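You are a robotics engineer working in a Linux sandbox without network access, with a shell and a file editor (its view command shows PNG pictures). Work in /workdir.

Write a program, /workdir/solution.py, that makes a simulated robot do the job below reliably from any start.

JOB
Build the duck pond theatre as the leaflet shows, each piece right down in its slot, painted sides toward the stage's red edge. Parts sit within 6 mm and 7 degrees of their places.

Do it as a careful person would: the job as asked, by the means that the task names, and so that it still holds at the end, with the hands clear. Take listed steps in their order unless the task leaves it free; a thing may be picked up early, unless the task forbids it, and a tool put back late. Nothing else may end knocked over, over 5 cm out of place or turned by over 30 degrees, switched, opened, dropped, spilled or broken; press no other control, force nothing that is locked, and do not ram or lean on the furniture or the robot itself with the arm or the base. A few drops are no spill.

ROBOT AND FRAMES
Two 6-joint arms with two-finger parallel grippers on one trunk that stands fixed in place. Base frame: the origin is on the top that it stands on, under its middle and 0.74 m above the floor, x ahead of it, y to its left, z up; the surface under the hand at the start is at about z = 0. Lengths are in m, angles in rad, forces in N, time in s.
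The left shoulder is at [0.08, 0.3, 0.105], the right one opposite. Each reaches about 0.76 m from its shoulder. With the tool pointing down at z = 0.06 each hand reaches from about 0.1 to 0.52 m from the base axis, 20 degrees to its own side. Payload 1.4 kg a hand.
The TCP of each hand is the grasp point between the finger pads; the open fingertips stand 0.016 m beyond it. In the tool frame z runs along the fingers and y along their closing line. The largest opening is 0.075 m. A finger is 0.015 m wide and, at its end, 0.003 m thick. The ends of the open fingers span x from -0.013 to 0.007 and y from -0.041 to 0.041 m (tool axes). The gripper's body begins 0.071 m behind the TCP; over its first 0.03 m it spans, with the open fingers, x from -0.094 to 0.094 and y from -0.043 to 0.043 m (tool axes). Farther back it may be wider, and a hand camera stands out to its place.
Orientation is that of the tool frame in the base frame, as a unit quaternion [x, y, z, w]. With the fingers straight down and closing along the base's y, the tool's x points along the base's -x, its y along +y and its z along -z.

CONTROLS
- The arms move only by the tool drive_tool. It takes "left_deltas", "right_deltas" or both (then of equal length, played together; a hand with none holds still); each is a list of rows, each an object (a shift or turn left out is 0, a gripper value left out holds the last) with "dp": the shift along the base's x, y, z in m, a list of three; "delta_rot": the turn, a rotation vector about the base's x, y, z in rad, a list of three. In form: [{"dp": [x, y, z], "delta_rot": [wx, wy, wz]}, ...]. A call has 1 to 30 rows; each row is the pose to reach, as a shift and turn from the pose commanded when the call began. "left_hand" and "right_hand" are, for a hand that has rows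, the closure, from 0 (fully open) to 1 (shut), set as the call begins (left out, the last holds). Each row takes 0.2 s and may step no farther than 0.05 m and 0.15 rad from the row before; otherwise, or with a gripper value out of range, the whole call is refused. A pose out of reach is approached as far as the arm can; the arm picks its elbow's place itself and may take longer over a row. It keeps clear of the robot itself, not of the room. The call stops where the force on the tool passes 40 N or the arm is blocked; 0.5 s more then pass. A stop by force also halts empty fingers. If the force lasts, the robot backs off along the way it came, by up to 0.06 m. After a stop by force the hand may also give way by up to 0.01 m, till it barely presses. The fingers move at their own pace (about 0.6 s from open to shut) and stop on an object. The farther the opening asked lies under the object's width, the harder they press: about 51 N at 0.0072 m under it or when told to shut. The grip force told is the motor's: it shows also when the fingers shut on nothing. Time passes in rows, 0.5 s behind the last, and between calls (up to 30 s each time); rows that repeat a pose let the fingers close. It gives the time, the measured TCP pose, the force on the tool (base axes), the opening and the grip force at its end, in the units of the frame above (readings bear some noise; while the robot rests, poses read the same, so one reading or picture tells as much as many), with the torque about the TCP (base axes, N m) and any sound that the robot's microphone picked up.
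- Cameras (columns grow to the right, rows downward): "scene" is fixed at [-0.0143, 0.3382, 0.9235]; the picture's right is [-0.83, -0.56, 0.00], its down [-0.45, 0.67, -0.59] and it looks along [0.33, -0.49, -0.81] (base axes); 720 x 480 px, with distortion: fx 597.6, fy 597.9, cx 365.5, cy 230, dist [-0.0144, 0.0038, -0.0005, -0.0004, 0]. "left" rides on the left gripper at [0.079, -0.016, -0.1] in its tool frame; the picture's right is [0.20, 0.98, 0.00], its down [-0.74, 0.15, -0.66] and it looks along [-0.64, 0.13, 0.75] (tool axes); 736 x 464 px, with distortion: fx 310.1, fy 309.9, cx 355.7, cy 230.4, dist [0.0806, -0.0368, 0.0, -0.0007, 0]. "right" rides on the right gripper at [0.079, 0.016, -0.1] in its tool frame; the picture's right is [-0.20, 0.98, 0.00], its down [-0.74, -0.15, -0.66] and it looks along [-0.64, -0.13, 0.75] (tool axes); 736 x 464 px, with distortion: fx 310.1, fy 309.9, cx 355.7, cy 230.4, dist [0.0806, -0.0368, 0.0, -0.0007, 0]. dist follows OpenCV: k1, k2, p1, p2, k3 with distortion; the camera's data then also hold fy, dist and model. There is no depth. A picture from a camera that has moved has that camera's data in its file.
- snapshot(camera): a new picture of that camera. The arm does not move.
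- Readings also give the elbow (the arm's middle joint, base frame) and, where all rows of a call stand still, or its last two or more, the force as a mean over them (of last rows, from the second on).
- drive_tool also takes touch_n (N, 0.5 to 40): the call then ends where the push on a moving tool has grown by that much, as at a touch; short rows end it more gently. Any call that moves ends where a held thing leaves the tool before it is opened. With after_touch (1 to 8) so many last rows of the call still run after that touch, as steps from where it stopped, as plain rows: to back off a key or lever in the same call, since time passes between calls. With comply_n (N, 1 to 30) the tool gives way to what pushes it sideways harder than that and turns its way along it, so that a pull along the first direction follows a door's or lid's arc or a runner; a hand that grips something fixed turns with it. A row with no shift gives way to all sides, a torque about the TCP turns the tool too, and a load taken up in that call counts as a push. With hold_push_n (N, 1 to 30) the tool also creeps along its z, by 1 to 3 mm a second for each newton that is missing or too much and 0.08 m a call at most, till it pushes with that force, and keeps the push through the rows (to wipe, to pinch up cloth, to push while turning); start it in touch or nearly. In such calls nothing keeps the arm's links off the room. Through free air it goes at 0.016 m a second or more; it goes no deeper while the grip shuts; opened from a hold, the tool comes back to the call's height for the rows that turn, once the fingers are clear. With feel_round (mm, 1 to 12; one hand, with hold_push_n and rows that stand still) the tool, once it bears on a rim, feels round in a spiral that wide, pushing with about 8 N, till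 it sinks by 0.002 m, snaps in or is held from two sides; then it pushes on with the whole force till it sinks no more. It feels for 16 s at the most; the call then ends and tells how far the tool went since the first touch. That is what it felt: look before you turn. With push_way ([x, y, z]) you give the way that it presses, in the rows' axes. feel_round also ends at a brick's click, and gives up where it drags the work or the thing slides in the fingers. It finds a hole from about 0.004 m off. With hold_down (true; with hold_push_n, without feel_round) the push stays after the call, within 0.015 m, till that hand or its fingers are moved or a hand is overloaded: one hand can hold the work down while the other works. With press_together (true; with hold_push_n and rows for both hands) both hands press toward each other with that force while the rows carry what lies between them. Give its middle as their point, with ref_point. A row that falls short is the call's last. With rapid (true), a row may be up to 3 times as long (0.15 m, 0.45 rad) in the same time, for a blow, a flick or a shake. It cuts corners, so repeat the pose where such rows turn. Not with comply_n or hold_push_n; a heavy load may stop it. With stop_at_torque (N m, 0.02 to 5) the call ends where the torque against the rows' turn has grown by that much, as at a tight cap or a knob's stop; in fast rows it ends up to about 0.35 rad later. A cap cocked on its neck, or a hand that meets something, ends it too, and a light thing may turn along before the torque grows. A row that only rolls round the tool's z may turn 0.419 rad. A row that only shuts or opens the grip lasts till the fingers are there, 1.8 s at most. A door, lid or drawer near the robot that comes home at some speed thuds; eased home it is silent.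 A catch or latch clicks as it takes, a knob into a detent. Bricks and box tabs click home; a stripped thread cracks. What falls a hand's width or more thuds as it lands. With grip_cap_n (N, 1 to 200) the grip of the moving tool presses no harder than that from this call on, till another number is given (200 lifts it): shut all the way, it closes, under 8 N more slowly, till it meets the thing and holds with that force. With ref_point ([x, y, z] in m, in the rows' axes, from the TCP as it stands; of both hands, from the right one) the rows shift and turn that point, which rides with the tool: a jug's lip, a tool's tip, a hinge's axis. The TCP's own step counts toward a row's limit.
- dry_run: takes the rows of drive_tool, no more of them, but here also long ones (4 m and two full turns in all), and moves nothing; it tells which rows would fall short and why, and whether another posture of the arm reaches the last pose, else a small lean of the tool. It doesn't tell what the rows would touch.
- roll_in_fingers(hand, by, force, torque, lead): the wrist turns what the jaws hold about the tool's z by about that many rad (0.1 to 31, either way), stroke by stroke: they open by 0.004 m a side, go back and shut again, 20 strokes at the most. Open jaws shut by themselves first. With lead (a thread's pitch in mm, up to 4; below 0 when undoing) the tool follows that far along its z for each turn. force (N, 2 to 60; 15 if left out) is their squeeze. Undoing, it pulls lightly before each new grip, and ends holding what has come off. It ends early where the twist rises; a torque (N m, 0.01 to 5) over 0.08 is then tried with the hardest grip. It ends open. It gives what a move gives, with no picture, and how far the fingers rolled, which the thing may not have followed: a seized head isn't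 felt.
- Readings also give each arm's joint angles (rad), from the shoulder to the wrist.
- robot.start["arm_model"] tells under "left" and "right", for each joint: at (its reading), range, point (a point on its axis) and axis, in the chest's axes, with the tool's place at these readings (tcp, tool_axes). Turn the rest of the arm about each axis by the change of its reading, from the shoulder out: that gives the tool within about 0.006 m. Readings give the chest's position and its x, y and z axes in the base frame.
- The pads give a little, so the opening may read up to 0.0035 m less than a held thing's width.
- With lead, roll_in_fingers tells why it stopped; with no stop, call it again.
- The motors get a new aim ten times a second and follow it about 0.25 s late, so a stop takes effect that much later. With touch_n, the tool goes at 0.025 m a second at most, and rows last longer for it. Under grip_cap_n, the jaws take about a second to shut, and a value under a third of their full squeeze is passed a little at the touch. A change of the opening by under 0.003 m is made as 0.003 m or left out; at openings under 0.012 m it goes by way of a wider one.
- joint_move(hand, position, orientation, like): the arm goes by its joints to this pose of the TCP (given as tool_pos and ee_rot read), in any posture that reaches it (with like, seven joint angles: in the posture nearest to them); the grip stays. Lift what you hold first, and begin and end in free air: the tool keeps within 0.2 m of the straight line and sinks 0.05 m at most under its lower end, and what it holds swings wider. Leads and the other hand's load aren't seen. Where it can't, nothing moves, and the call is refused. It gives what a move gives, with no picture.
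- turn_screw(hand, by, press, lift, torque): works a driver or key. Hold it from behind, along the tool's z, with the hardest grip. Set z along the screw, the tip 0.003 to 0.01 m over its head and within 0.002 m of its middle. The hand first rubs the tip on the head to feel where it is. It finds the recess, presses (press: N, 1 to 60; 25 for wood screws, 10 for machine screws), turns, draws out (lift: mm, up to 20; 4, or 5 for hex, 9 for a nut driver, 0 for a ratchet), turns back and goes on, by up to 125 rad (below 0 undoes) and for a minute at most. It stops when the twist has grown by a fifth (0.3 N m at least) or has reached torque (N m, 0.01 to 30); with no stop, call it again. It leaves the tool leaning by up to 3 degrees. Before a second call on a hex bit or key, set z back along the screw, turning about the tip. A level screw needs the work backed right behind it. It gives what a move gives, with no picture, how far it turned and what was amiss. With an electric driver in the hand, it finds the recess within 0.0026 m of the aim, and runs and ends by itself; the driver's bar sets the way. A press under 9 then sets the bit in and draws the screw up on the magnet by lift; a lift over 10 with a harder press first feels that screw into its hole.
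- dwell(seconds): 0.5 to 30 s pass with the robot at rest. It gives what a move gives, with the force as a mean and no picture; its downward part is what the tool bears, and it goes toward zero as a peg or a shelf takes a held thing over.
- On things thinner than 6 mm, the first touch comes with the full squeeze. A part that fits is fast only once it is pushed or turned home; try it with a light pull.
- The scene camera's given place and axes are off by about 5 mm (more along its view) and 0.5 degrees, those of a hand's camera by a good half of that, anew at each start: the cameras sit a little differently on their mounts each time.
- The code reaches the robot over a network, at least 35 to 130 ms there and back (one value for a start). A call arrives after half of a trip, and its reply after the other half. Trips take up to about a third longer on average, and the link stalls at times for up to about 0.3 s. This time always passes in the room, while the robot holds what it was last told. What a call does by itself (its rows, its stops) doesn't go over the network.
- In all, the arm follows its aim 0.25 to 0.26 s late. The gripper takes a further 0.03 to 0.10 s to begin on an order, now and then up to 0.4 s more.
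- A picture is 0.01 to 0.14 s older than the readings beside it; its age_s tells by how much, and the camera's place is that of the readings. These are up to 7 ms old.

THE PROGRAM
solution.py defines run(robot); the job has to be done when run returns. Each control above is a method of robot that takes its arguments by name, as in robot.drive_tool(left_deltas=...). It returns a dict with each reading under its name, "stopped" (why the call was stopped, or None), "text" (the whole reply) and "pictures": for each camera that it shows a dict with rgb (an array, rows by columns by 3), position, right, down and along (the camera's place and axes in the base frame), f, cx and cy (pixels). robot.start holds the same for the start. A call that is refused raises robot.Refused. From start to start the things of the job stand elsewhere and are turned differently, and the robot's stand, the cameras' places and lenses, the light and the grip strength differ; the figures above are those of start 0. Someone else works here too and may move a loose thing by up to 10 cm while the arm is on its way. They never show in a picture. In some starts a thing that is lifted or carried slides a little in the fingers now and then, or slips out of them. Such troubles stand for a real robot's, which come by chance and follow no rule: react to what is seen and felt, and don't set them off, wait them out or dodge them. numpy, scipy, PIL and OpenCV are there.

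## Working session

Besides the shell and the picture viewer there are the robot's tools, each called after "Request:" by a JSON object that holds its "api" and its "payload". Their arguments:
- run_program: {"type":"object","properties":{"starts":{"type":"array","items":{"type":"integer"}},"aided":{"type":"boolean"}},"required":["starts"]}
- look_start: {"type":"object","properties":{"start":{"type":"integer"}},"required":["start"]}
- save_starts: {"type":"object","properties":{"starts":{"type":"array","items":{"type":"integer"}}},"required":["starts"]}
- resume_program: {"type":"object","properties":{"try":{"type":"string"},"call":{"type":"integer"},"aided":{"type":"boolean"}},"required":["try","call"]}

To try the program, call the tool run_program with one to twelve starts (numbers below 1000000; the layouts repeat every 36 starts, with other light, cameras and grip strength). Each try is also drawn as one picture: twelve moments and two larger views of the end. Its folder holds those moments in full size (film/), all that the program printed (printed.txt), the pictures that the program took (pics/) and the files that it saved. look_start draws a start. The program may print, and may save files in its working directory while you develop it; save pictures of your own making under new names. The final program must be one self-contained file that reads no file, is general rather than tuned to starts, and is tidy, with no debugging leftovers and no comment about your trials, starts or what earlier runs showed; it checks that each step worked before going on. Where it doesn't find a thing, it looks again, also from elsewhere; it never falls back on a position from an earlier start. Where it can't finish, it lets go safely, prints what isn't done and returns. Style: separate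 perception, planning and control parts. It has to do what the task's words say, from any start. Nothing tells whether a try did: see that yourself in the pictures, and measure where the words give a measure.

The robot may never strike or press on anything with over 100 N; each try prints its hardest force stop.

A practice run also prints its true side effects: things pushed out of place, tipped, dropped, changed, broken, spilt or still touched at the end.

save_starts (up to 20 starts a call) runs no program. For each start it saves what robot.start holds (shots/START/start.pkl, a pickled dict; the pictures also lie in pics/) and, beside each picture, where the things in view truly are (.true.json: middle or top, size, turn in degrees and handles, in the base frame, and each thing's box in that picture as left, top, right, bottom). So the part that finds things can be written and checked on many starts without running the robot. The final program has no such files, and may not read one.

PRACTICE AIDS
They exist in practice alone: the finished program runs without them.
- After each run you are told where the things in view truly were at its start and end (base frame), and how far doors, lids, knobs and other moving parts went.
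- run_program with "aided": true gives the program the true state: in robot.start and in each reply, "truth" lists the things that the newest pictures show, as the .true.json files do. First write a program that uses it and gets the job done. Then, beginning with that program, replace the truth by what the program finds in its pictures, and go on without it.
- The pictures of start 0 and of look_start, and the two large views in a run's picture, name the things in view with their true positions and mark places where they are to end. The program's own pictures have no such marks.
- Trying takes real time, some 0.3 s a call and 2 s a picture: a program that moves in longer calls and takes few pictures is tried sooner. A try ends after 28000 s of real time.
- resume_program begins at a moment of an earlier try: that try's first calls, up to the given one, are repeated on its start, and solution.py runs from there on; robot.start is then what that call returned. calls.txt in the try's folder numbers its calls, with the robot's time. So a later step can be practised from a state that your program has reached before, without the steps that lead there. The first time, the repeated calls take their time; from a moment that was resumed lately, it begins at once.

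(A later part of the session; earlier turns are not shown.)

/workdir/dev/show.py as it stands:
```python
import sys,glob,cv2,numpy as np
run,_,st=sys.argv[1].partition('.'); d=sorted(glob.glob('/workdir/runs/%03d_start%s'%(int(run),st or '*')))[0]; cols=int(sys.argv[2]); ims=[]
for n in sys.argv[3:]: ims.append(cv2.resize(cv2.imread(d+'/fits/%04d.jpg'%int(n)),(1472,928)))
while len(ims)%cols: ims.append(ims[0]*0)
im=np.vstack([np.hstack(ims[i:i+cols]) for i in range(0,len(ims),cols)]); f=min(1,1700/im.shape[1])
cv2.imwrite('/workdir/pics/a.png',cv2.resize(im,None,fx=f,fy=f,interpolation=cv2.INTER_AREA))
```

Request:
{"api": "run_program", "payload": {"starts": [699990,699994,699999,700000,700010,699993,700005,700012,699997,700009]}}

```text
start 699990: the program ran to its end; ended at 1526 s after 631 calls; force stops 0; side effects: none; picture: runs/029_start699990/film.png
truly, at the start (base frame, m): sky flat middle [0.509, 0.157, 0.088], turned -90.0 degrees; hill flat middle [0.509, -0.377, 0.056], turned -90.0 degrees; apple tree middle [0.439, 0.212, 0.073], turned -90.0 degrees; cherry tree middle [0.439, 0.102, 0.073], turned -90.0 degrees; long wave strip middle [0.439, -0.377, 0.032], turned -90.0 degrees; mother duck middle [0.369, 0.211, 0.046], turned -90.0 degrees; duckling middle [0.369, 0.096, 0.034], turned -90.0 degrees; duckling middle [0.369, -0.314, 0.034], turned -90.0 degrees; short wave strip middle [0.304, 0.157, 0.026], turned -90.0 degrees; reed clump middle [0.369, -0.385, 0.046], turned -90.0 degrees; reed clump middle [0.369, -0.45, 0.046], turned -90.0 degrees; card sun middle [0.246, 0.157, 0.059], turned -90.0 degrees; curtain pillar middle [0.304, -0.332, 0.087], turned -90.0 degrees; curtain pillar middle [0.304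, -0.422, 0.087], turned -90.0 degrees; star arch middle [0.548, -0.073, 0.02], turned 91.0 degrees; theatre board middle [0.374, -0.11, 0.03], turned -90.0 degrees
truly, at the end (base frame, m): sky flat middle [0.409, -0.11, 0.093], turned -90.0 degrees; hill flat middle [0.381, -0.11, 0.061], turned -90.0 degrees; apple tree middle [0.353, -0.044, 0.078], turned -90.0 degrees; cherry tree middle [0.353, -0.176, 0.078], turned -90.0 degrees; long wave strip middle [0.325, -0.11, 0.037], turned -90.0 degrees; mother duck middle [0.297, -0.066, 0.051], turned -90.0 degrees; duckling middle [0.297, -0.125, 0.039], turned -90.0 degrees; duckling middle [0.297, -0.169, 0.039], turned -90.0 degrees; short wave strip middle [0.269, -0.11, 0.031], turned -90.0 degrees; reed clump middle [0.269, -0.034, 0.051], turned -90.0 degrees; reed clump middle [0.269, -0.186, 0.051], turned -89.0 degrees; card sun middle [0.409, -0.161, 0.161], turned -90.0 degrees; curtain pillar middle [0.243, -0.002, 0.092], turned -90.0 degrees; curtain pillar middle [0.243, -0.219, 0.092], turned -89.0 degrees; star arch middle [0.243, -0.111, 0.177], turned -90.0 degrees
UNFINISHED []
calls 631 real 2387 in calls 1966 cpu 293 MB 398

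start 699994: the simulator could not run this start; take another

start 699999: the program ran to its end; ended at 1447 s after 581 calls; force stops 0; side effects: none; picture: runs/029_start699999/film.png
truly, at the start (base frame, m): sky flat middle [0.459, 0.107, 0.088], turned -90.0 degrees; hill flat middle [0.459, -0.427, 0.056], turned -90.0 degrees; apple tree middle [0.389, 0.162, 0.073], turned -90.0 degrees; cherry tree middle [0.389, 0.052, 0.073], turned -90.0 degrees; long wave strip middle [0.389, -0.427, 0.032], turned -90.0 degrees; mother duck middle [0.319, 0.161, 0.046], turned -90.0 degrees; duckling middle [0.319, 0.046, 0.034], turned -90.0 degrees; duckling middle [0.319, -0.364, 0.034], turned -90.0 degrees; short wave strip middle [0.254, 0.107, 0.026], turned -90.0 degrees; reed clump middle [0.319, -0.435, 0.046], turned -90.0 degrees; reed clump middle [0.319, -0.5, 0.046], turned -90.0 degrees; card sun middle [0.196, 0.107, 0.059], turned -90.0 degrees; curtain pillar middle [0.254, -0.382, 0.087], turned -90.0 degrees; curtain pillar middle [0.254, -0.472, 0.087], turned -90.0 degrees; star arch middle [0.498, -0.288, 0.02], turned -92.0 degrees
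truly, at the end (base frame, m): sky flat middle [0.359, -0.16, 0.093], turned -90.0 degrees; hill flat middle [0.331, -0.16, 0.061], turned -90.0 degrees; apple tree middle [0.306, -0.094, 0.078], turned -90.0 degrees; cherry tree middle [0.303, -0.226, 0.078], turned -89.0 degrees; long wave strip middle [0.275, -0.16, 0.037], turned -90.0 degrees; mother duck middle [0.247, -0.116, 0.051], turned -90.0 degrees; duckling middle [0.247, -0.175, 0.039], turned -90.0 degrees; duckling middle [0.247, -0.219, 0.039], turned -90.0 degrees; short wave strip middle [0.219, -0.16, 0.031], turned -90.0 degrees; reed clump middle [0.219, -0.084, 0.051], turned -91.0 degrees; reed clump middle [0.219, -0.236, 0.051], turned -90.0 degrees; card sun middle [0.359, -0.211, 0.161], turned -90.0 degrees; curtain pillar middle [0.193, -0.052, 0.092], turned -90.0 degrees; curtain pillar middle [0.193, -0.268, 0.092], turned -89.0 degrees; star arch middle [0.193, -0.161, 0.177], turned -90.0 degrees
UNFINISHED []
calls 581 real 2248 in calls 1827 cpu 296 MB 394

start 700000: the program ran to its end; ended at 1456 s after 593 calls; force stops 0; side effects: none; picture: runs/029_start700000/film.png
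truly, at the start (base frame, m): sky flat middle [0.459, 0.107, 0.088], turned -90.0 degrees; hill flat middle [0.459, -0.427, 0.056], turned -90.0 degrees; apple tree middle [0.389, 0.162, 0.073], turned -90.0 degrees; cherry tree middle [0.389, 0.052, 0.073], turned -90.0 degrees; long wave strip middle [0.389, -0.427, 0.032], turned -90.0 degrees; mother duck middle [0.319, 0.161, 0.046], turned -90.0 degrees; duckling middle [0.319, 0.046, 0.034], turned -90.0 degrees; duckling middle [0.319, -0.364, 0.034], turned -90.0 degrees; short wave strip middle [0.254, 0.107, 0.026], turned -90.0 degrees; reed clump middle [0.319, -0.435, 0.046], turned -90.0 degrees; reed clump middle [0.319, -0.5, 0.046], turned -90.0 degrees; card sun middle [0.196, 0.107, 0.059], turned -90.0 degrees; curtain pillar middle [0.254, -0.382, 0.087], turned -90.0 degrees; curtain pillar middle [0.254, -0.472, 0.087], turned -90.0 degrees; star arch middle [0.471, -0.176, 0.029], turned -88.0 degrees
truly, at the end (base frame, m): sky flat middle [0.359, -0.16, 0.093], turned -90.0 degrees; hill flat middle [0.331, -0.16, 0.061], turned -90.0 degrees; apple tree middle [0.306, -0.094, 0.078], turned -90.0 degrees; cherry tree middle [0.303, -0.226, 0.078], turned -90.0 degrees; long wave strip middle [0.275, -0.16, 0.037], turned -90.0 degrees; mother duck middle [0.247, -0.116, 0.051], turned -90.0 degrees; duckling middle [0.247, -0.175, 0.039], turned -90.0 degrees; duckling middle [0.247, -0.219, 0.039], turned -90.0 degrees; short wave strip middle [0.219, -0.161, 0.031], turned -90.0 degrees; reed clump middle [0.219, -0.084, 0.051], turned -91.0 degrees; reed clump middle [0.219, -0.236, 0.051], turned -90.0 degrees; card sun middle [0.358, -0.212, 0.161], turned -90.0 degrees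; curtain pillar middle [0.193, -0.052, 0.092], turned -90.0 degrees; curtain pillar middle [0.193, -0.268, 0.092], turned -90.0 degrees; star arch middle [0.193, -0.16, 0.177], turned -90.0 degrees
UNFINISHED []
calls 593 real 2258 in calls 1819 cpu 296 MB 392

start 700010: the program ran to its end; ended at 1612 s after 653 calls; force stops 0; side effects: none; picture: runs/029_start700010/film.png
truly, at the start (base frame, m): sky flat middle [0.459, 0.207, 0.088], turned -90.0 degrees; hill flat middle [0.459, -0.327, 0.056], turned -90.0 degrees; apple tree middle [0.389, 0.262, 0.073], turned -90.0 degrees; cherry tree middle [0.389, 0.152, 0.073], turned -90.0 degrees; long wave strip middle [0.389, -0.327, 0.032], turned -90.0 degrees; mother duck middle [0.319, 0.261, 0.046], turned -90.0 degrees; duckling middle [0.319, 0.146, 0.034], turned -90.0 degrees; duckling middle [0.319, -0.264, 0.034], turned -90.0 degrees; short wave strip middle [0.254, 0.207, 0.026], turned -90.0 degrees; reed clump middle [0.319, -0.335, 0.046], turned -90.0 degrees; reed clump middle [0.319, -0.4, 0.046], turned -90.0 degrees; card sun middle [0.196, 0.207, 0.059], turned -90.0 degrees; curtain pillar middle [0.254, -0.281, 0.087], turned -90.0 degrees; curtain pillar middle [0.254, -0.372, 0.087], turned -90.0 degrees; star arch middle [0.439, -0.06, 0.029], turned -90.0 degrees; theatre board middle [0.324, -0.06, 0.03], turned -90.0 degrees
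truly, at the end (base frame, m): sky flat middle [0.359, -0.061, 0.093], turned -90.0 degrees; hill flat middle [0.331, -0.06, 0.061], turned -90.0 degrees; apple tree middle [0.303, 0.006, 0.078], turned -90.0 degrees; cherry tree middle [0.303, -0.126, 0.078], turned -90.0 degrees; long wave strip middle [0.275, -0.06, 0.037], turned -90.0 degrees; mother duck middle [0.247, -0.017, 0.051], turned -90.0 degrees; duckling middle [0.247, -0.075, 0.039], turned -90.0 degrees; duckling middle [0.247, -0.119, 0.039], turned -90.0 degrees; short wave strip middle [0.219, -0.061, 0.031], turned -90.0 degrees; reed clump middle [0.219, 0.016, 0.051], turned -89.0 degrees; reed clump middle [0.219, -0.137, 0.051], turned -90.0 degrees; card sun middle [0.359, -0.112, 0.161], turned -90.0 degrees; curtain pillar middle [0.193, 0.048, 0.092], turned -90.0 degrees; curtain pillar middle [0.193, -0.168, 0.092], turned -90.0 degrees; star arch middle [0.193, -0.06, 0.177], turned -90.0 degrees
A step failed: the sun is not where it was
UNFINISHED []
calls 653 real 2476 in calls 2002 cpu 335 MB 421

start 699993: the program ran to its end; ended at 1300 s after 557 calls; force stops 0; side effects: none; picture: runs/029_start699993/film.png
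truly, at the start (base frame, m): sky flat middle [0.459, 0.207, 0.088], turned -90.0 degrees; hill flat middle [0.459, -0.327, 0.056], turned -90.0 degrees; apple tree middle [0.389, 0.262, 0.073], turned -90.0 degrees; cherry tree middle [0.389, 0.152, 0.073], turned -90.0 degrees; long wave strip middle [0.389, -0.327, 0.032], turned -90.0 degrees; mother duck middle [0.319, 0.261, 0.046], turned -90.0 degrees; duckling middle [0.319, 0.146, 0.034], turned -90.0 degrees; duckling middle [0.319, -0.264, 0.034], turned -90.0 degrees; short wave strip middle [0.254, 0.207, 0.026], turned -90.0 degrees; reed clump middle [0.319, -0.335, 0.046], turned -90.0 degrees; reed clump middle [0.319, -0.4, 0.046], turned -90.0 degrees; card sun middle [0.196, 0.207, 0.059], turned -90.0 degrees; curtain pillar middle [0.254, -0.281, 0.087], turned -90.0 degrees; curtain pillar middle [0.254, -0.372, 0.087], turned -90.0 degrees; star arch middle [0.439, -0.06, 0.029], turned -90.0 degrees; theatre board middle [0.324, -0.06, 0.03], turned -90.0 degrees
truly, at the end (base frame, m): sky flat middle [0.359, -0.06, 0.093], turned -90.0 degrees; hill flat middle [0.331, -0.06, 0.061], turned -90.0 degrees; apple tree middle [0.303, 0.006, 0.078], turned -90.0 degrees; cherry tree middle [0.303, -0.127, 0.078], turned -90.0 degrees; long wave strip middle [0.275, -0.06, 0.037], turned -90.0 degrees; mother duck middle [0.247, -0.016, 0.051], turned -90.0 degrees; duckling middle [0.247, -0.075, 0.039], turned -90.0 degrees; duckling middle [0.247, -0.119, 0.039], turned -90.0 degrees; short wave strip middle [0.219, -0.06, 0.031], turned -90.0 degrees; reed clump middle [0.219, 0.016, 0.051], turned -90.0 degrees; reed clump middle [0.219, -0.136, 0.051], turned -90.0 degrees;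 card sun middle [0.359, -0.112, 0.161], turned -90.0 degrees; curtain pillar middle [0.193, 0.049, 0.092], turned -90.0 degrees; curtain pillar middle [0.193, -0.168, 0.092], turned -89.0 degrees; star arch middle [0.193, -0.06, 0.177], turned -90.0 degrees
UNFINISHED []
calls 557 real 2041 in calls 1660 cpu 266 MB 382

start 700005: the program ran to its end; ended at 1395 s after 585 calls; force stops 0; side effects: none; picture: runs/029_start700005/film.png
truly, at the start (base frame, m): sky flat middle [0.509, 0.107, 0.088], turned -90.0 degrees; hill flat middle [0.509, -0.427, 0.056], turned -90.0 degrees; apple tree middle [0.439, 0.162, 0.073], turned -90.0 degrees; cherry tree middle [0.439, 0.052, 0.073], turned -90.0 degrees; long wave strip middle [0.439, -0.427, 0.032], turned -90.0 degrees; mother duck middle [0.369, 0.161, 0.046], turned -90.0 degrees; duckling middle [0.369, 0.046, 0.034], turned -90.0 degrees; duckling middle [0.369, -0.364, 0.034], turned -90.0 degrees; short wave strip middle [0.304, 0.107, 0.026], turned -90.0 degrees; reed clump middle [0.369, -0.435, 0.046], turned -90.0 degrees; reed clump middle [0.369, -0.5, 0.046], turned -90.0 degrees; card sun middle [0.246, 0.107, 0.059], turned -90.0 degrees; curtain pillar middle [0.304, -0.382, 0.087], turned -90.0 degrees; curtain pillar middle [0.304, -0.472, 0.087], turned -90.0 degrees; star arch middle [0.489, -0.16, 0.029], turned -90.0 degrees; theatre stage middle [0.327, -0.16, 0.019], turned -90.0 degrees
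truly, at the end (base frame, m): sky flat middle [0.409, -0.16, 0.093], turned -90.0 degrees; hill flat middle [0.381, -0.16, 0.061], turned -90.0 degrees; apple tree middle [0.353, -0.094, 0.078], turned -90.0 degrees; cherry tree middle [0.353, -0.226, 0.078], turned -90.0 degrees; long wave strip middle [0.325, -0.16, 0.037], turned -90.0 degrees; mother duck middle [0.297, -0.117, 0.051], turned -90.0 degrees; duckling middle [0.297, -0.175, 0.039], turned -90.0 degrees; duckling middle [0.297, -0.219, 0.039], turned -90.0 degrees; short wave strip middle [0.269, -0.159, 0.031], turned -90.0 degrees; reed clump middle [0.269, -0.084, 0.051], turned -92.0 degrees; reed clump middle [0.269, -0.236, 0.051], turned -90.0 degrees; card sun middle [0.409, -0.212, 0.161], turned -90.0 degrees; curtain pillar middle [0.243, -0.052, 0.092], turned -90.0 degrees; curtain pillar middle [0.243, -0.268, 0.092], turned -90.0 degrees; star arch middle [0.242, -0.16, 0.177], turned -90.0 degrees
UNFINISHED []
calls 585 real 2141 in calls 1771 cpu 252 MB 384

start 700012: the program ran to its end; ended at 1521 s after 624 calls; force stops 0; side effects: none; picture: runs/029_start700012/film.png
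truly, at the start (base frame, m): sky flat middle [0.459, 0.057, 0.088], turned -90.0 degrees; hill flat middle [0.459, -0.477, 0.056], turned -90.0 degrees; apple tree middle [0.389, 0.112, 0.073], turned -90.0 degrees; cherry tree middle [0.389, 0.002, 0.073], turned -90.0 degrees; long wave strip middle [0.389, -0.477, 0.032], turned -90.0 degrees; mother duck middle [0.319, 0.111, 0.046], turned -90.0 degrees; duckling middle [0.319, -0.004, 0.034], turned -90.0 degrees; duckling middle [0.319, -0.414, 0.034], turned -90.0 degrees; short wave strip middle [0.254, 0.057, 0.026], turned -90.0 degrees; reed clump middle [0.319, -0.485, 0.046], turned -90.0 degrees; reed clump middle [0.319, -0.55, 0.046], turned -90.0 degrees; card sun middle [0.196, 0.057, 0.059], turned -90.0 degrees; curtain pillar middle [0.254, -0.432, 0.087], turned -90.0 degrees; curtain pillar middle [0.254, -0.522, 0.087], turned -90.0 degrees; star arch middle [0.439, -0.21, 0.029], turned -90.0 degrees; theatre stage middle [0.277, -0.21, 0.019], turned -90.0 degrees
truly, at the end (base frame, m): sky flat middle [0.359, -0.211, 0.093], turned -90.0 degrees; hill flat middle [0.331, -0.21, 0.061], turned -90.0 degrees; apple tree middle [0.303, -0.145, 0.078], turned -90.0 degrees; cherry tree middle [0.306, -0.276, 0.078], turned -90.0 degrees; long wave strip middle [0.275, -0.209, 0.037], turned -90.0 degrees; mother duck middle [0.247, -0.166, 0.051], turned -89.0 degrees; duckling middle [0.247, -0.225, 0.039], turned -90.0 degrees; duckling middle [0.247, -0.269, 0.039], turned -90.0 degrees; short wave strip middle [0.219, -0.21, 0.031], turned -90.0 degrees; reed clump middle [0.219, -0.134, 0.051], turned -90.0 degrees; reed clump middle [0.219, -0.286, 0.051], turned -90.0 degrees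; card sun middle [0.359, -0.262, 0.161], turned -90.0 degrees; curtain pillar middle [0.193, -0.102, 0.092], turned -90.0 degrees; curtain pillar middle [0.193, -0.318, 0.092], turned -90.0 degrees; star arch middle [0.193, -0.21, 0.177], turned -90.0 degrees; theatre stage middle [0.276, -0.21, 0.019], turned -90.0 degrees
UNFINISHED []
calls 624 real 2352 in calls 1913 cpu 305 MB 391

start 699997: the program ran to its end; ended at 1462 s after 610 calls; force stops 0; side effects: none; picture: runs/029_start699997/film.png
truly, at the start (base frame, m): sky flat middle [0.459, 0.107, 0.088], turned -90.0 degrees; hill flat middle [0.459, -0.427, 0.056], turned -90.0 degrees; apple tree middle [0.389, 0.162, 0.073], turned -90.0 degrees; cherry tree middle [0.389, 0.052, 0.073], turned -90.0 degrees; long wave strip middle [0.389, -0.427, 0.032], turned -90.0 degrees; mother duck middle [0.319, 0.161, 0.046], turned -90.0 degrees; duckling middle [0.319, 0.046, 0.034], turned -90.0 degrees; duckling middle [0.319, -0.364, 0.034], turned -90.0 degrees; short wave strip middle [0.254, 0.107, 0.026], turned -90.0 degrees; reed clump middle [0.319, -0.435, 0.046], turned -90.0 degrees; reed clump middle [0.319, -0.5, 0.046], turned -90.0 degrees; card sun middle [0.196, 0.107, 0.059], turned -90.0 degrees; curtain pillar middle [0.254, -0.382, 0.087], turned -90.0 degrees; curtain pillar middle [0.254, -0.472, 0.087], turned -90.0 degrees; star arch middle [0.439, -0.16, 0.029], turned -90.0 degrees
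truly, at the end (base frame, m): sky flat middle [0.359, -0.16, 0.093], turned -90.0 degrees; hill flat middle [0.331, -0.16, 0.061], turned -90.0 degrees; apple tree middle [0.306, -0.094, 0.078], turned -90.0 degrees; cherry tree middle [0.303, -0.226, 0.078], turned -89.0 degrees; long wave strip middle [0.275, -0.16, 0.037], turned -90.0 degrees; mother duck middle [0.247, -0.116, 0.051], turned -90.0 degrees; duckling middle [0.247, -0.175, 0.039], turned -90.0 degrees; duckling middle [0.247, -0.219, 0.039], turned -90.0 degrees; short wave strip middle [0.219, -0.16, 0.031], turned -90.0 degrees; reed clump middle [0.219, -0.083, 0.051], turned -89.0 degrees; reed clump middle [0.219, -0.236, 0.051], turned -90.0 degrees; card sun middle [0.359, -0.212, 0.161], turned -91.0 degrees; curtain pillar middle [0.193, -0.052, 0.092], turned -90.0 degrees; curtain pillar middle [0.193, -0.268, 0.092], turned -89.0 degrees; star arch middle [0.193, -0.161, 0.177], turned -90.0 degrees; cam toy leaflet middle [0.604, 0.76, 0.253], turned -90.0 degrees
UNFINISHED []
calls 610 real 2298 in calls 1865 cpu 296 MB 385

start 700009: the program ran to its end; ended at 1484 s after 628 calls; force stops 0; side effects: none; picture: runs/029_start700009/film.png
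truly, at the start (base frame, m): sky flat middle [0.509, 0.157, 0.088], turned -90.0 degrees; hill flat middle [0.509, -0.377, 0.056], turned -90.0 degrees; apple tree middle [0.439, 0.212, 0.073], turned -90.0 degrees; cherry tree middle [0.439, 0.102, 0.073], turned -90.0 degrees; long wave strip middle [0.439, -0.377, 0.032], turned -90.0 degrees; mother duck middle [0.369, 0.211, 0.046], turned -90.0 degrees; duckling middle [0.369, 0.096, 0.034], turned -90.0 degrees; duckling middle [0.369, -0.314, 0.034], turned -90.0 degrees; short wave strip middle [0.304, 0.157, 0.026], turned -90.0 degrees; reed clump middle [0.369, -0.385, 0.046], turned -90.0 degrees; reed clump middle [0.369, -0.45, 0.046], turned -90.0 degrees; curtain pillar middle [0.304, -0.332, 0.087], turned -90.0 degrees; curtain pillar middle [0.304, -0.422, 0.087], turned -90.0 degrees; star arch middle [0.489, -0.11, 0.029], turned -90.0 degrees; theatre board middle [0.374, -0.11, 0.03], turned -90.0 degrees; theatre stage middle [0.327, -0.11, 0.019], turned -90.0 degrees
truly, at the end (base frame, m): sky flat middle [0.409, -0.11, 0.093], turned -90.0 degrees; hill flat middle [0.381, -0.11, 0.061], turned -90.0 degrees; apple tree middle [0.353, -0.045, 0.078], turned -90.0 degrees; cherry tree middle [0.353, -0.177, 0.078], turned -90.0 degrees; long wave strip middle [0.325, -0.11, 0.037], turned -90.0 degrees; mother duck middle [0.297, -0.066, 0.051], turned -90.0 degrees; duckling middle [0.297, -0.125, 0.039], turned -90.0 degrees; duckling middle [0.297, -0.169, 0.039], turned -90.0 degrees; short wave strip middle [0.269, -0.11, 0.031], turned -90.0 degrees; reed clump middle [0.269, -0.034, 0.051], turned -90.0 degrees; reed clump middle [0.269, -0.185, 0.051], turned -91.0 degrees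; card sun middle [0.409, -0.162, 0.161], turned -90.0 degrees; curtain pillar middle [0.243, -0.002, 0.092], turned -90.0 degrees; curtain pillar middle [0.243, -0.218, 0.092], turned -89.0 degrees; star arch middle [0.243, -0.11, 0.177], turned -90.0 degrees
UNFINISHED []
calls 628 real 2298 in calls 1884 cpu 282 MB 382
```

```bash
cd /workdir; for d in runs/029_start*; do [ -f $d/full.txt ] || continue; echo $d "retries: $(grep -c 'plunged.*\] [1-9]$' $d/full.txt) jolts: $(grep jolted $d/full.txt | awk '{print $3}' | sort | uniq -c | tr -s ' \n' ' ')"; awk '/^==/{p=$3" "$4} /plunged.*\] [1-9]$/{print "    ",p,$0}' $d/full.txt | cut -c1-120; done; grep -n -B12 -A25 "A step failed" runs/029_start700010/full.txt | cut -c1-200
```

```text
runs/029_start699990 retries: 0 jolts:  1 hill 
runs/029_start699993 retries: 0 jolts:  1 mother 
runs/029_start699997 retries: 1 jolts:  1 arch 
     sky t=118   [78] plunged [-0.6  0.6  8.4 -0.6  0.6  6.9] 1
runs/029_start699999 retries: 0 jolts:  1 arch 1 mother 
runs/029_start700000 retries: 0 jolts:  1 mother 2 right 
runs/029_start700005 retries: 0 jolts:  1 arch 
runs/029_start700009 retries: 1 jolts:  1 arch 1 hill 1 short 
     arch t=1326   [607] plunged [-0.8  2.4  0.5  0.7  2.5  6.1] 1
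runs/029_start700010 retries: 1 jolts:  1 left 1 sky 
     arch t=1453   [636] plunged [1.3 1.6 0.6 1.2 1.7 8.3] 1
runs/029_start700012 retries: 0 jolts:  2 right 1 sky 
161-    look 73 left b:135/0.97 stage:631/0.93 sky:290/0.89 [-0.1 -0. -0. -0.4 -0.1 -0.1] [0.1 0. 0. 0.1 0.1 0.1] [ 0.1 0.2 -0.8 2.7 -6.3 -4.6]
162-    look 74 right b:0/0.00 stage:0/0.00 sky:81/1.00 [ 0.2 -0.3 -0.4 -1.3 0.7 -1.9] [-0. -0. -0.  0. -0.  0.1] [-0.1 -0.2 0.1 0.1 -1.2 2.9]
163-  [74] left [-0.2  0.2 -0.4 -0.6  0.2 -0.3] True -0.05864291184463594
164-    look 77 left b:317/0.98 stage:582/0.99 [-0.1 0.5 -0.  1.3 -0.7 2.9] [-0.1 -0.1 0. -0.5 -0.2 -0.6]
165-    look 77 left b:319/0.97 stage:582/0.98 sky:304/0.90 [-0.1 0.1 -0.1 -0.1 -0.5 0.1] [-0. -0.  0. -0.5 -0.2 -0.3] [ 0.1 -0.2 0.3 -0.5 -4.7 1.3]
166-  [77] survey sky:True/-63
167-== [77] sun t=183 cpu=50
168-  [78] grasp sun right [ 0.   0.6 -0.8] [ 0.   0.  -0.3] 0.0108
169-    look 82 right b:597/0.95 stage:0/0.00 sun:88/0.50 [-1.2 -0.1 -0.3 1.7 -2.9 -0.8] [-0. -0. 0. 0. 0. 0.] [-0.  0.1 0. -0.1 7.  6.5]
170-    look 82 right b:597/0.95 stage:0/0.00 sun:90/0.46 J:sun [-1.2 -0.1 -0.3 1.7 -2.8 -0.8] [-0. -0. 0. 0. 0. 0.] [-0. -0.1 0.1 -1.3 10.5 6.5]
171-    look 82 right b:597/0.95 stage:0/0.00 sun:90/0.45 J:sun [-1.2 -0.1 -0.3 1.7 -2.8 -0.8] [-0. -0. 0. 0. 0. 0.] [-0. -0.  0.2 5.6 11.8 6.7]
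172-    look 82 right b:597/0.95 stage:0/0.00 [-1.2 -0.1 -0.3 1.7 -2.8 -0.8] [-0. -0. 0. 0. 0. 0.]
173:A step failed: the sun is not where it was
174-== [82] sun t=202 cpu=51
175-    look 85 scene b:353/0.83 stage:83/0.68 [ 0.3 0.4 0.4 -0.1 0.3 -0.1] [-0. -0. 0. -0. -0. -0.]
176-  [85] proposal sun 28.933687963539768 0.7527430377063072 -0.02269190728129211 [-81. 267.  59.] [-0.   0.1 -0. ]
177-  [85] proposal sun 28.933687963539768 0.7527430377063072 -0.02269190728129211 [-81. 267.  59.] [-0.   0.1 -0. ]
178-  [85] proposal sun 28.933687963539768 0.7527430377063072 -0.02269190728129211 [-81. 267.  59.] [-0.   0.1 -0. ]
179-  [85] proposal sun 28.933687963539768 0.7527430377063072 -0.02269190728129211 [-81. 267.  59.] [-0.   0.1 -0. ]
180-  [85] proposal sun 22.56494691192749 0.044316523495626536 -0.5630001917643828 [ 73.3 -51.7 161. ] [-0.   0.1  0. ]
181-  [85] proposal sun 22.56494691192749 0.044316523495626536 -0.5630001917643828 [ 73.3 -51.7 161. ] [-0.   0.1  0. ]
182-  [85] proposal sun 16.80760526659315 0.1189937512380307 0.2900250781473836 [-95.1 -62.6  34.4] [ 88.3 -55.   88.1]
183-  [85] proposal sun 19.23207880280173 0.31197875495008476 0.24339828704659636 [-93.8 -66.   35. ] [ 84.4 -49.6  85.7]
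184-  [85] proposal sun 17.767294679665298 0.11256637749634466 0.2756949588821325 [-93.7 -64.9  34.4] [ 88.  -54.4  88.3]
185-  [85] proposal sun 13.694462048139515 0.29208887402360045 0.2711609598712226 [-92.6 -66.2  34.7] [ 84.9 -54.9  88.6]
186-  [85] proposal sun 17.718375738463198 0.11287716377175495 0.2839632277714978 [-94.4 -63.4  34.5] [ 89.  -53.9  88.1]
187-  [85] proposal sun 20.272127658692032 0.2466440663842289 0.23590666979221078 [-93.9 -67.   35.1] [ 87.1 -48.6  87.5]
188-  [85] proposal sun 18.82742584816343 0.10622801099466793 0.2671618583725069 [-93.7 -64.9  34.6] [ 87.4 -54.1  88.8]
189-  [85] proposal sun 13.883676735919044 0.2881081197786341 0.2556646635891987 [-92.8 -66.5  34.9] [ 84.8 -54.   89.1]
190-  [85] proposal sun 28.93374393881206 0.7527440429027908 -0.02236208684358203 [-81.  266.9  59. ] [-0.   0.2 -0. ]
191-  [85] proposal sun 28.93374393881206 0.7527440429027908 -0.02236208684358203 [-81.  266.9  59. ] [-0.   0.2 -0. ]
192-  [85] proposal sun 28.93374393881206 0.7527440429027908 -0.02236208684358203 [-81.  266.9  59. ] [-0.   0.2 -0. ]
193-  [85] proposal sun 28.93374393881206 0.7527440429027908 -0.02236208684358203 [-81.  266.9  59. ] [-0.   0.2 -0. ]
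194-  [85] proposal sun 28.93374393881206 0.7527440429027908 -0.02236208684358203 [-81.  266.9  59. ] [-0.   0.2 -0. ]
195-  [85] proposal sun 28.93374393881206 0.7527440429027908 -0.02236208684358203 [-81.  266.9  59. ] [-0.   0.2 -0. ]
196-  [85] locate sun 1 0 [-81. 267.  59.] [0. 0. 0.]
197-    look 87 left b:511/0.93 stage:551/0.85 [ 0.7 -0.9 -1.4 -7.1 3.4 0.1] [-0.1 -0.  0. -0.3 -0.4 -0.1]
198-  [87] proposal sun 109.70532085187457 0.7629205059707271 0.08989196414851446 [-81.1 266.9  58.9] [-0.   0.  -0.1]
```

View /workdir/runs/029_start699990/film.png

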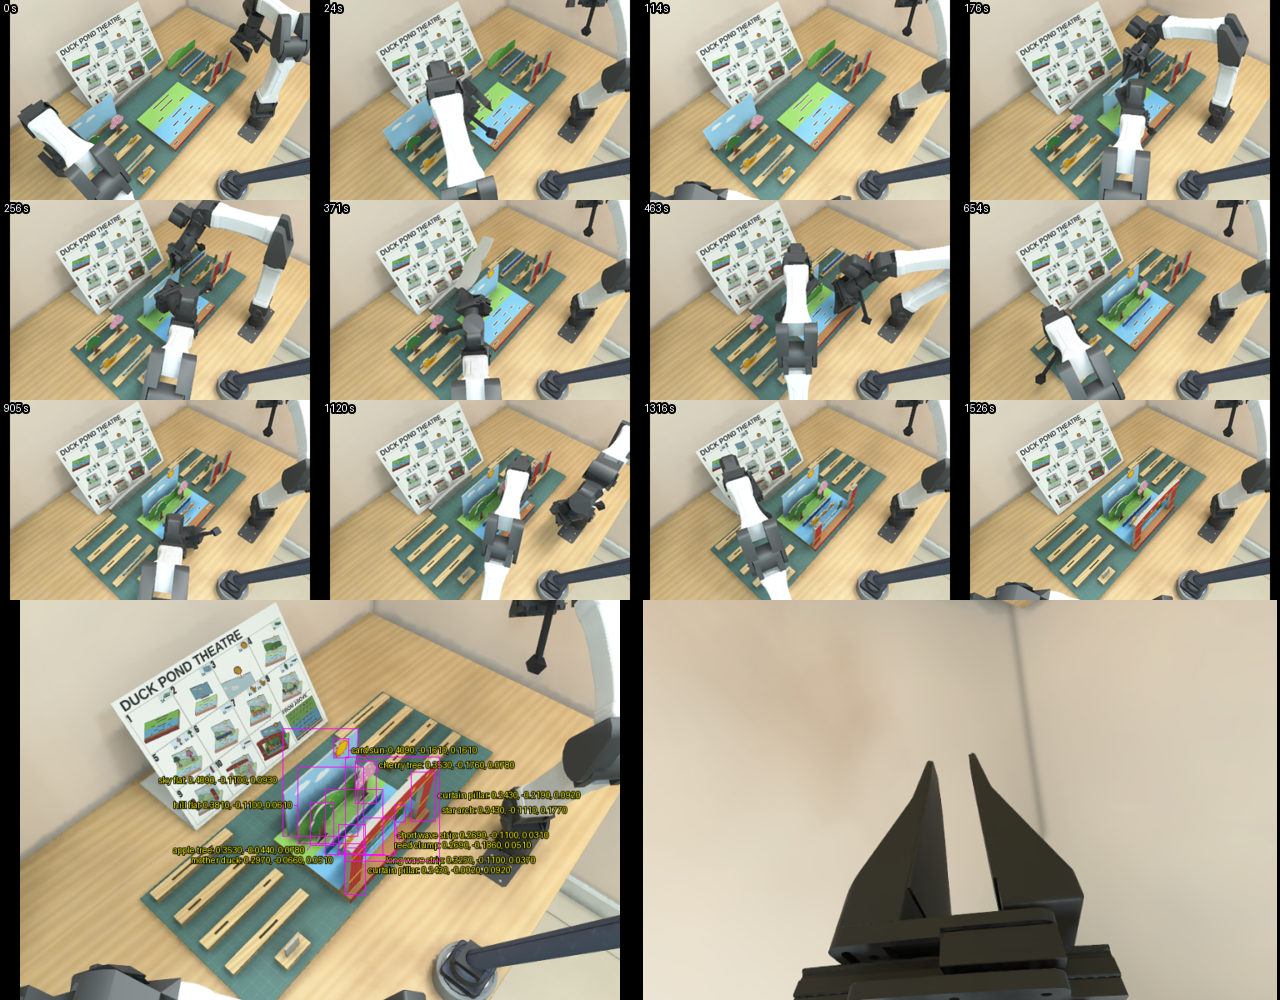

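```bash
cd /workdir; grep -n -A75 "A step failed" runs/029_start700010/full.txt | grep -v "\[85\] prop" | cut -c1-140 | awk '!s[substr($0,index($0,"-"),60)]++' | head -50; for d in runs/029_start* runs/027_start*; do [ -f $d/full.txt ] && grep -A3 "grasp sun" $d/full.txt | grep look | head -1 | cut -c1-70; done; cat src/p4b_finder.py; python3 dev/show.py 29.700010 2 82 87
```

```text
173:A step failed: the sun is not where it was
174-== [82] sun t=202 cpu=51
175-    look 85 scene b:353/0.83 stage:83/0.68 [ 0.3 0.4 0.4 -0.1 0.3 -0.1] [-0. -0. 0. -0. -0. -0.]
196-  [85] locate sun 1 0 [-81. 267.  59.] [0. 0. 0.]
197-    look 87 left b:511/0.93 stage:551/0.85 [ 0.7 -0.9 -1.4 -7.1 3.4 0.1] [-0.1 -0.  0. -0.3 -0.4 -0.1]
198-  [87] proposal sun 109.70532085187457 0.7629205059707271 0.08989196414851446 [-81.1 266.9  58.9] [-0.   0.  -0.1]
202-  [87] proposal sun 83.71806646518753 0.03583455909421283 -0.2909398907894178 [ 73.4 -51.8 161. ] [-0.  0.  0.]
204-  [87] proposal sun 26.95257901336515 0.1484088034030619 0.2096014749519165 [-103.4  -60.9   36.3] [ -57.7  -42.  -141.8]
205-  [87] proposal sun 26.124154155173972 0.22967250783932772 0.16939618683245355 [-104.9  -63.2   36.5] [ -56.7  -44.6 -132.6]
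206-  [87] proposal sun 22.825279063123585 0.043811074433503655 0.20824301247645377 [-103.   -60.1   34.7] [ -22.1 -110.7  -68.1]
207-  [87] proposal sun 23.358780057220045 0.12843136467962588 0.1928889452659815 [-104.6  -59.8   34.5] [ -22.7 -112.3  -72.8]
208-  [87] proposal sun 28.349139988422394 0.0 0.19864128636507364 [-102.   -59.1   37.4] [ 82.  -96.9  75.4]
209-  [87] proposal sun 18.076822519302368 0.11063891333028285 0.17476553270042824 [-105.7  -59.9   37.2] [  80.  -100.4   77.8]
210-  [87] proposal sun 33.89122372865677 0.029506163837762184 0.16864104409364503 [-100.4  -56.4   39. ] [ 91.6 -80.   69.3]
211-  [87] proposal sun 30.664804697036743 0.09783202696509923 0.13400951601521835 [-105.   -56.9   38.8] [ 86.6 -85.2  63.4]
212-  [87] proposal sun 109.70845116546042 0.7720415152013967 0.09012913773953343 [-81.1 267.   59. ] [-0.   0.1 -0.2]
213-  [87] proposal sun 109.71178411806757 0.785571403805471 0.0902135961632646 [-81.1 267.   59. ] [-0.1  0.1 -0.2]
214-  [87] proposal sun 109.714531000023 0.7764626241021692 0.09029527839789596 [-81.2 267.   59. ] [-0.1  0.1 -0.2]
218-  [87] locate sun 2 2 [-81.1 267.   59. ] [-0.1  0.1 -0.2]
219-    look 90 left b:809/0.94 stage:0/0.00 [ 0.2 0.1 0.3 0.4 -0.1 1.9] [ 0. -0. 0. 0. 0. 0.]
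220-  [90] proposal sun 234.37848284368766 0.822128748239012 0.09228229874438577 [-81. 267.  59.] [-0.1 -0.2 -0.1]
221-  [90] proposal sun 224.3777485065475 0.8320842676482303 0.09762345104343603 [-81.1 267.   59. ] [-0.1  0.  -0. ]
222-  [90] proposal sun 232.68676369446564 0.8494874011372329 0.09417321820518396 [-80.9 267.   59.1] [-0.  -0.4 -0.1]
223-  [90] proposal sun 241.61411102494571 0.8316420735576205 0.09358745755220471 [-80.9 267.   59. ] [-0.  -0.6 -0.2]
224-  [90] proposal sun 83.71445258833226 0.02389073735971309 -0.250985783225316 [ 73.4 -51.8 161. ] [-0.  0.  0.]
226-  [90] proposal sun 15.761161678836906 0.0 0.2104481571395262 [-103.5  -60.2   34.4] [ 68.6 -79.2 124.7]
227-  [90] proposal sun 19.08874103342051 0.20954760678018586 0.1303236464307042 [-107.3  -63.9   34.7] [ 78.2 -74.6 126.8]
228-  [90] proposal sun 20.950482327327116 0.0 0.1786925943390871 [-102.1  -58.2   35.9] [ -23.7 -108.1  -75.1]
229-  [90] proposal sun 20.276019771372845 0.09863868858639332 0.17423142833352626 [-101.9  -60.4   36.2] [ -25.1 -109.   -71.5]
230-  [90] proposal sun 17.937422525940683 0.0 0.15124949329007562 [-101.3  -55.7   40. ] [ 90.9 -81.1  86.4]
231-  [90] proposal sun 15.995481014251709 0.2500706291005607 0.09966062110122118 [-106.6  -60.1   40.2] [ 98.2 -80.5  91.6]
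232-  [90] proposal sun 25.36822944879532 0.07883876973112823 0.11935779045949862 [-104.3  -60.1   35.5] [ -80.    17.2 -149.2]
233-  [90] proposal sun 26.604321934019495 0.2255272663922953 0.09795441355770014 [-105.7  -63.1   35.9] [ -71.7   18.9 -161.6]
234-  [90] proposal sun 241.93837551953376 0.8222299500975215 0.09417873003273564 [-80.9 267.   59.1] [-0.1 -0.6 -0.2]
235-  [90] proposal sun 241.93984819543687 0.8188640217764724 0.09418921695592633 [-80.9 267.   59.1] [-0.1 -0.6 -0.2]
236-  [90] proposal sun 241.93602679543542 0.8229970011921834 0.09418258438812431 [-80.9 267.   59.1] [-0.1 -0.6 -0.2]
237-  [90] proposal sun 241.93545579310694 0.8180976595693413 0.09418312482535335 [-80.9 267.   59.1] [-0.1 -0.6 -0.2]
238-  [90] proposal sun 241.93748585142694 0.8222377696218833 0.09418429103402329 [-80.9 267.   59.1] [-0.1 -0.6 -0.2]
239-  [90] proposal sun 241.9356821976353 0.8188642207631044 0.09417840940584013 [-80.9 267.   59.1] [-0.1 -0.6 -0.2]
240-  [90] locate sun 3 3 [-80.9 267.   59.1] [-0.  -0.4 -0.1]
241-  [91] grasp sun right [ 0.   0.6 -0.8] [ 0.   0.  -0.3] 0.0108
242-    look 94 right b:602/0.97 stage:0/0.00 sun:88/0.56 [ 0.1 0.3 -0.2 1.5 -1.6 1.4] [ 0. -0. 0. 0. 0. 0.] [-0.1 -0. -0.  0. 14.2 4.9]
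243-    look 94 right b:602/0.97 stage:0/0.00 sun:89/0.56 J:sun [ 0.1 0.3 -0.2 1.5 -1.6 1.4] [ 0. -0. 0. 0. 0. 0.] [-0.1 -0. -0. -0.5 11.5 7
245-    look 96 right b:575/0.94 stage:0/0.00 sun:89/0.59 [ 0.6 -0.5 -0.2 -0.8 -3.6 -0.3] [ 0. -0. 0. -0. 0. 0.] [-0. -0.1 0.1 0.2 -4.1 -1.7
246-    look 96 right b:577/0.94 stage:0/0.00 sun:90/0.61 J:sun [ 0.6 -0.6 -0.2 -0.8 -3.5 -0.4] [ 0. -0. -0. 0. -0. 0.] [-0.1 -0.3 0.4 9.4 -
247-    look 96 right b:577/0.94 stage:0/0.00 sun:89/0.62 J:sun [ 0.6 -0.6 -0.2 -0.8 -3.5 -0.4] [ 0. -0. 0. -0. -0. 0.] [-0.1 -0.6 0.5 12.3 
248-  [97] settle [ 1.3  1.2  1.4 17.9 -1.8 -1.2] 1.59>1.65 [  0.    0.    0.  -10.5  -6.9   4.9]
    look 79 right b:576/0.98 stage:0/0.00 sun:87/0.65 [-0.1 -0.  0.3 2
    look 70 right b:583/0.97 stage:0/0.00 sun:92/0.59 [-0.3 -0.1 -0.1 
    look 92 right b:585/0.97 stage:0/0.00 sun:84/0.61 [ 0.5 -1.1 0.5 -
    look 80 right b:564/0.97 stage:0/0.00 sun:78/0.72 [ 0.8 -1.2 0.1 -
    look 78 right b:556/0.97 stage:0/0.00 sun:84/0.72 [ 1.1 -1.4 0.1 -
    look 77 right b:581/0.98 stage:0/0.00 sun:82/0.64 [ 1.3 -0.8 1.3 2
    look 75 right b:582/0.97 stage:0/0.00 sun:87/0.57 [ 1.1 -0.2 0.5 3
    look 82 right b:597/0.95 stage:0/0.00 sun:88/0.50 [-1.2 -0.1 -0.3 
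    look 79 right b:749/0.98 stage:0/0.00 sun:71/0.88 [-0.2 -1.2 0.6 -
    look 90 right b:606/0.97 stage:0/0.00 sun:82/0.55 [ 2.3 -0.5 0.1 1
    look 80 right b:573/0.95 stage:0/0.00 sun:88/0.64 [ 2.9 0.3 1.7 4.
    look 84 right b:583/0.97 stage:0/0.00 sun:83/0.66 [ 2. -0.7 0.8 2.
    look 78 right b:580/0.98 stage:0/0.00 sun:90/0.63 [ 2.1 -0.9 1.1 2
    look 81 right b:621/0.97 stage:0/0.00 sun:80/0.59 [ 2.1 -1.1 1.3 2
    look 95 right b:610/0.97 stage:0/0.00 sun:84/0.61 [-0.2 -0.5 0.1 0
    look 73 right b:634/0.98 stage:0/0.00 sun:81/0.73 [-0.6 -1.2 0.6 -
    look 71 right b:612/0.97 stage:0/0.00 sun:84/0.64 [-0.6 -0. -0.3 0
    look 79 right b:582/0.97 stage:0/0.00 sun:81/0.69 [-0.3 0.1 0.4 4.
    look 70 right b:567/0.98 stage:0/0.00 sun:82/0.64 [ 0.1 -0.1 0.5 3
# ======================================================================================
# Perception: finding a thing anywhere in a picture
# ======================================================================================


def hues(colours):
    """Colours as shares of their sum, with a little of their brightness."""
    values = np.minimum(colours, 255) + 6.0
    total = values.sum(-1, keepdims=True)
    return np.concatenate([values / total - 1 / 3, 0.1 * np.log(total)], -1)


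def misfit(seen, expected):
    """How far hues are from those expected, from 0 to 1; strong ones vary more."""
    return np.minimum(np.linalg.norm(seen - expected, axis=-1) / (0.07 + 0.36 * np.linalg.norm(expected[..., :3], axis=-1)), 1)


def sorted_out(colours):
    """A few colours that stand for these, and which of them each is like."""
    _, first, kinds = np.unique((colours // 16) @ (1, 32, 1024), return_index=True, return_inverse=True)
    return colours[first], kinds


def surface(shape, count=160):
    """Patches of a shape as it looks from six sides: their middles, their normals scaled by their areas, and their
    colours in full light."""
    size, patches = shape.high - shape.low, []
    pitch = np.sqrt(2 * size @ np.roll(size, 1) / count)
    for side in np.r_[np.eye(3), -np.eye(3)]:
        counts = np.where(side, 1, np.ceil(size / pitch)).astype(int)
        eye = (shape.low + shape.high) / 2 + 50 * side
        rays = unit(shape.low + size * (np.array(list(np.ndindex(*counts))) + 0.5) / counts - eye)
        reach, colours = trace(eye, rays, [Body(shape, np.eye(4))])
        area = np.prod(np.where(side, 1, size / counts))
        patches += [(eye + far * ray, area * side, colour) for far, ray, colour in zip(reach, rays, colours / lit(side[None], UP)) if np.isfinite(far)]
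    return map(np.array, zip(*patches))


class Ground:
    """How high the table and what lies on it are between the robot's feet and the leaflet, and how they look from above."""
    CORNER, CELL, SIZE = np.array([-0.18, -0.6]), 0.003, np.array([160, 400])

    def __init__(self, bodies):
        eye = 50 * UP
        spots = self.CORNER + self.CELL * np.indices(self.SIZE).reshape(2, -1).T
        rays = unit(np.pad(spots, ((0, 0), (0, 1))) - eye)
        reach, colours = trace(eye, rays, bodies)
        self.heights, self.tones = np.maximum(eye[2] + rays[:, 2] * reach, 0), tones(colours)

    def _cells(self, points):
        return np.clip(np.rint((points[..., :2] - self.CORNER) / self.CELL).astype(int), 0, self.SIZE - 1) @ (self.SIZE[1], 1)

    def holds(self, points, beyond=0.0):
        """Whether they are over it, or no farther than this beyond its far side."""
        return ((points[..., :2] > self.CORNER) & (points[..., :2] < self.CORNER + self.CELL * self.SIZE + (beyond, 0))).all(-1)

    def rest(self, shape, frames):
        """The poses raised or lowered till the shape touches."""
        points = carry(frames, shape.some(50))
        return shifted(frames, (self.heights[self._cells(points)] - points[..., 2]).max(1)[:, None] * UP)

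    def likeness(self, points, seen):
        """How well the tones seen at these points go with its own."""
        seen, expected = (values - values.mean(0) for values in (seen, self.tones[self._cells(points)]))
        return (seen * expected).sum() / np.sqrt((seen ** 2).sum() * (expected ** 2).sum() + 1)

    def seek(self, views):
        """Its pose on the table that goes best with the colours in these views, whose poses are in the base frame."""
        spots = np.array(list(itertools.product(np.arange(0.1, 0.6, 0.012), np.arange(-0.64, 0.42, 0.012), [0.012])))
        points = np.vstack([spots[view.shows(spots)] for view in views])
        seen = tones(np.vstack([view.colours(view.project(spots))[view.shows(spots)] for view in views]))
        centre, span = np.array([0.32, -0.1, 0.0]), np.array([0.16, 0.28, 0.3])
        for count, narrowing in (((15, 25, 7), 0.2), ((9, 11, 7), 0.3), ((7, 7, 7), 0)):
            guesses = centre + span * np.array(list(itertools.product(*(np.linspace(-1, 1, n) for n in count))))
            frames = pose(guesses * (1, 1, 0), about(2, guesses[:, 2]))
            best = np.argmax([self.likeness(carry(back, points), seen) for back in inverse(frames)])
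            centre, span = guesses[best], narrowing * span
        return frames[best]


class Clues:
    """For each pixel of a view and each colour of a palette, how much better that colour accounts for the pixel
    than the known scene does."""
    STRIDE = 2

    def __init__(self, view, palette, scene, ground):
        self.view, self.eye, self.size = view, view.pose[:3, 3], view.size // self.STRIDE
        seen = cv2.resize(view.image, tuple(self.size), interpolation=cv2.INTER_AREA).reshape(-1, 3)
        self.rays = view.rays((np.indices(self.size[::-1]).reshape(2, -1).T[:, ::-1] + 0.5) * self.STRIDE - 0.5)
        self.reach, expected = trace(self.eye, self.rays, scene + view.fingers)
        shown = np.isinf(view.cover[::self.STRIDE, ::self.STRIDE].ravel()) & ground.holds(floor(self.eye, self.rays), 0.15)
        known = shown & np.isfinite(self.reach) & (seen.max(1) < 250)
        ratios = np.r_[seen[known] / expected[known], [(1, 1, 1)]]
        tint = np.median(ratios / ratios.mean(1, keepdims=True), 0) * np.median(ratios)
        self.gains = shown * (self._unexplained(seen, expected, tint, shown) - misfit(hues(seen), hues(palette * tint)[:, None]))

    def _unexplained(self, seen, expected, tint, shown):
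        """How far each pixel is from any blend of the colours that the scene should have there or next to it.
        Large areas are taken to have the colour that most of them shows."""
        palette, kinds = sorted_out(expected)
        areas = [seen[shown & (kinds == kind)] for kind in range(len(palette))]
        usual = hues(np.array([np.median(area, 0) if len(area) > 1500 else colour * tint for area, colour in zip(areas, palette)]))
        low, high = (spread_out(usual[kinds].reshape(*self.size[::-1], 4), np.ones((3, 3))).reshape(-1, 4) for spread_out in (cv2.erode, cv2.dilate))
        return misfit(hues(seen), np.clip(hues(seen), low, high))

    def weigh(self, points, areas, kinds):
        """For stacks of patches, the gain of each stack and the area that it should show."""
        offsets = points - self.eye
        lengths = np.linalg.norm(offsets, axis=2)
        cells = (self.view.pixels(offsets @ self.view.pose[:3, :3]) + 0.5) // self.STRIDE
        inside = ((cells >= 0) & (cells < self.size)).all(2)
        index = np.where(inside, cells @ (1, self.size[0]), 0).astype(int)
        facing = np.maximum(-(areas * offsets).sum(2) / lengths, 0) * inside * (lengths < self.reach[index] + 0.004)
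        return (facing * self.gains[kinds, index]).sum(1), facing.sum(1)


class Finder:
    """Proposes poses at which a shape accounts for colours in some pictures that the rest of the scene does not."""

    def __init__(self, views, shape, scene, ground, rng):
        self.shape, self.ground, self.rng = shape, ground, rng
        self.points, self.areas, colours = surface(shape)
        palette, self.kinds = sorted_out(colours)
        self.shaded = len(palette)
        self.clues = [Clues(view, np.r_[palette, SIDE_LIGHT * palette], scene, ground) for view in views]

    def score(self, frames):
        """For a stack of poses, about what share of the shape accounts for something."""
        points, areas = carry(frames, self.points), carry(pose(rotation=frames[:, :3, :3]), self.areas)
        kinds = self.kinds + self.shaded * (unit(areas)[..., 2] < 0.5)
        gain, area = np.sum([clues.weigh(points, areas, kinds) for clues in self.clues], 0)
        return gain / (area + 0.1 * len(self.clues) * np.abs(self.areas).sum()) * self.ground.holds(frames[:, :3, 3])

    def _likelihood(self, frames, rests):
        """The score, less for poses that are tilted from all attitudes of rest."""
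        tilts = np.linalg.norm(frames[:, None, 2, :3] - rests[:, 2], axis=2).min(1)
        return self.score(frames) * (0.75 + 0.25 / (1 + tilts / 0.1))

    def _seeds(self, clues, rests, tilt, count):
        """Poses that put a patch of the shape on a pixel of its colour."""
        odds = np.maximum(clues.gains.reshape(2, self.shaded, -1).max(0), 0) ** 2 * np.bincount(self.kinds)[:, None] + 1e-12
        kinds, pixels = np.unravel_index(self.rng.choice(odds.size, count, p=odds.ravel() / odds.sum()), odds.shape)
        patches = np.argmax((self.kinds == kinds[:, None]) * self.rng.random((count, len(self.kinds))), 1)
        tilts = Rotation.from_rotvec(tilt * self.rng.standard_t(2, (count, 3))).as_matrix()
        frames = pose(rotation=about(2, self.rng.uniform(-np.pi, np.pi, count)) @ tilts @ self.rng.choice(rests, count))
        for _ in range(2):
            spots = carry(frames, self.points[patches, None])[:, 0]
            hits = clues.eye + (floor(clues.eye, clues.rays[pixels]) - clues.eye) * (1 - spots[:, 2:] / clues.eye[2])
            frames = self.ground.rest(self.shape, shifted(frames, hits - spots))
        return frames

    def _polish(self, frame, rests, tilt):
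        middle, size = pose((self.shape.low + self.shape.high) / 2), np.linalg.norm(self.shape.high - self.shape.low)
        frames = frame[None]
        for scatter in np.geomspace(0.1 * size, 0.001, 9):
            frames = np.repeat(frames @ middle, 240 // len(frames), 0)
            steps = self.rng.normal(size=(len(frames), 6)) * (self.rng.random((len(frames), 6)) < 0.6)
            steps *= np.r_[[scatter] * 3, tilt, tilt, 2 * scatter / size]
            frames = pose(frames[:, :3, 3] + steps[:, :3], Rotation.from_rotvec(steps[:, 3:]).as_matrix() @ frames[:, :3, :3])
            frames = self.ground.rest(self.shape, frames @ inverse(middle))
            frames = frames[np.argsort(-self._likelihood(frames, rests))[:6]]
        return frames[0]

    def proposals(self, rests, tilt, count):
        """So many different poses, the best first. The shape rests in one of these attitudes, about so much tilted."""
        frames = np.concatenate([self._seeds(clues, rests, tilt, 2000) for clues in np.resize(self.clues, 10)])
        scores, found = np.concatenate([self._likelihood(part, rests) for part in np.split(frames, 10)]), []
        corners = np.array(list(itertools.product(*zip(self.shape.low, self.shape.high))))
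        for _ in range(2 * count):
            seed = frames[scores.argmax()]
            found.append(self._polish(seed, rests, tilt))
            for frame in (seed, found[-1]):
                apart = np.linalg.norm(carry(frames, corners) - carry(frame, corners), axis=2).mean(1)
                scores[apart < 0.2 * np.linalg.norm(corners[0] - corners[-1])] = -np.inf
        return [found[k] for k in np.argsort(-self._likelihood(np.array(found), rests))[:count]]
```

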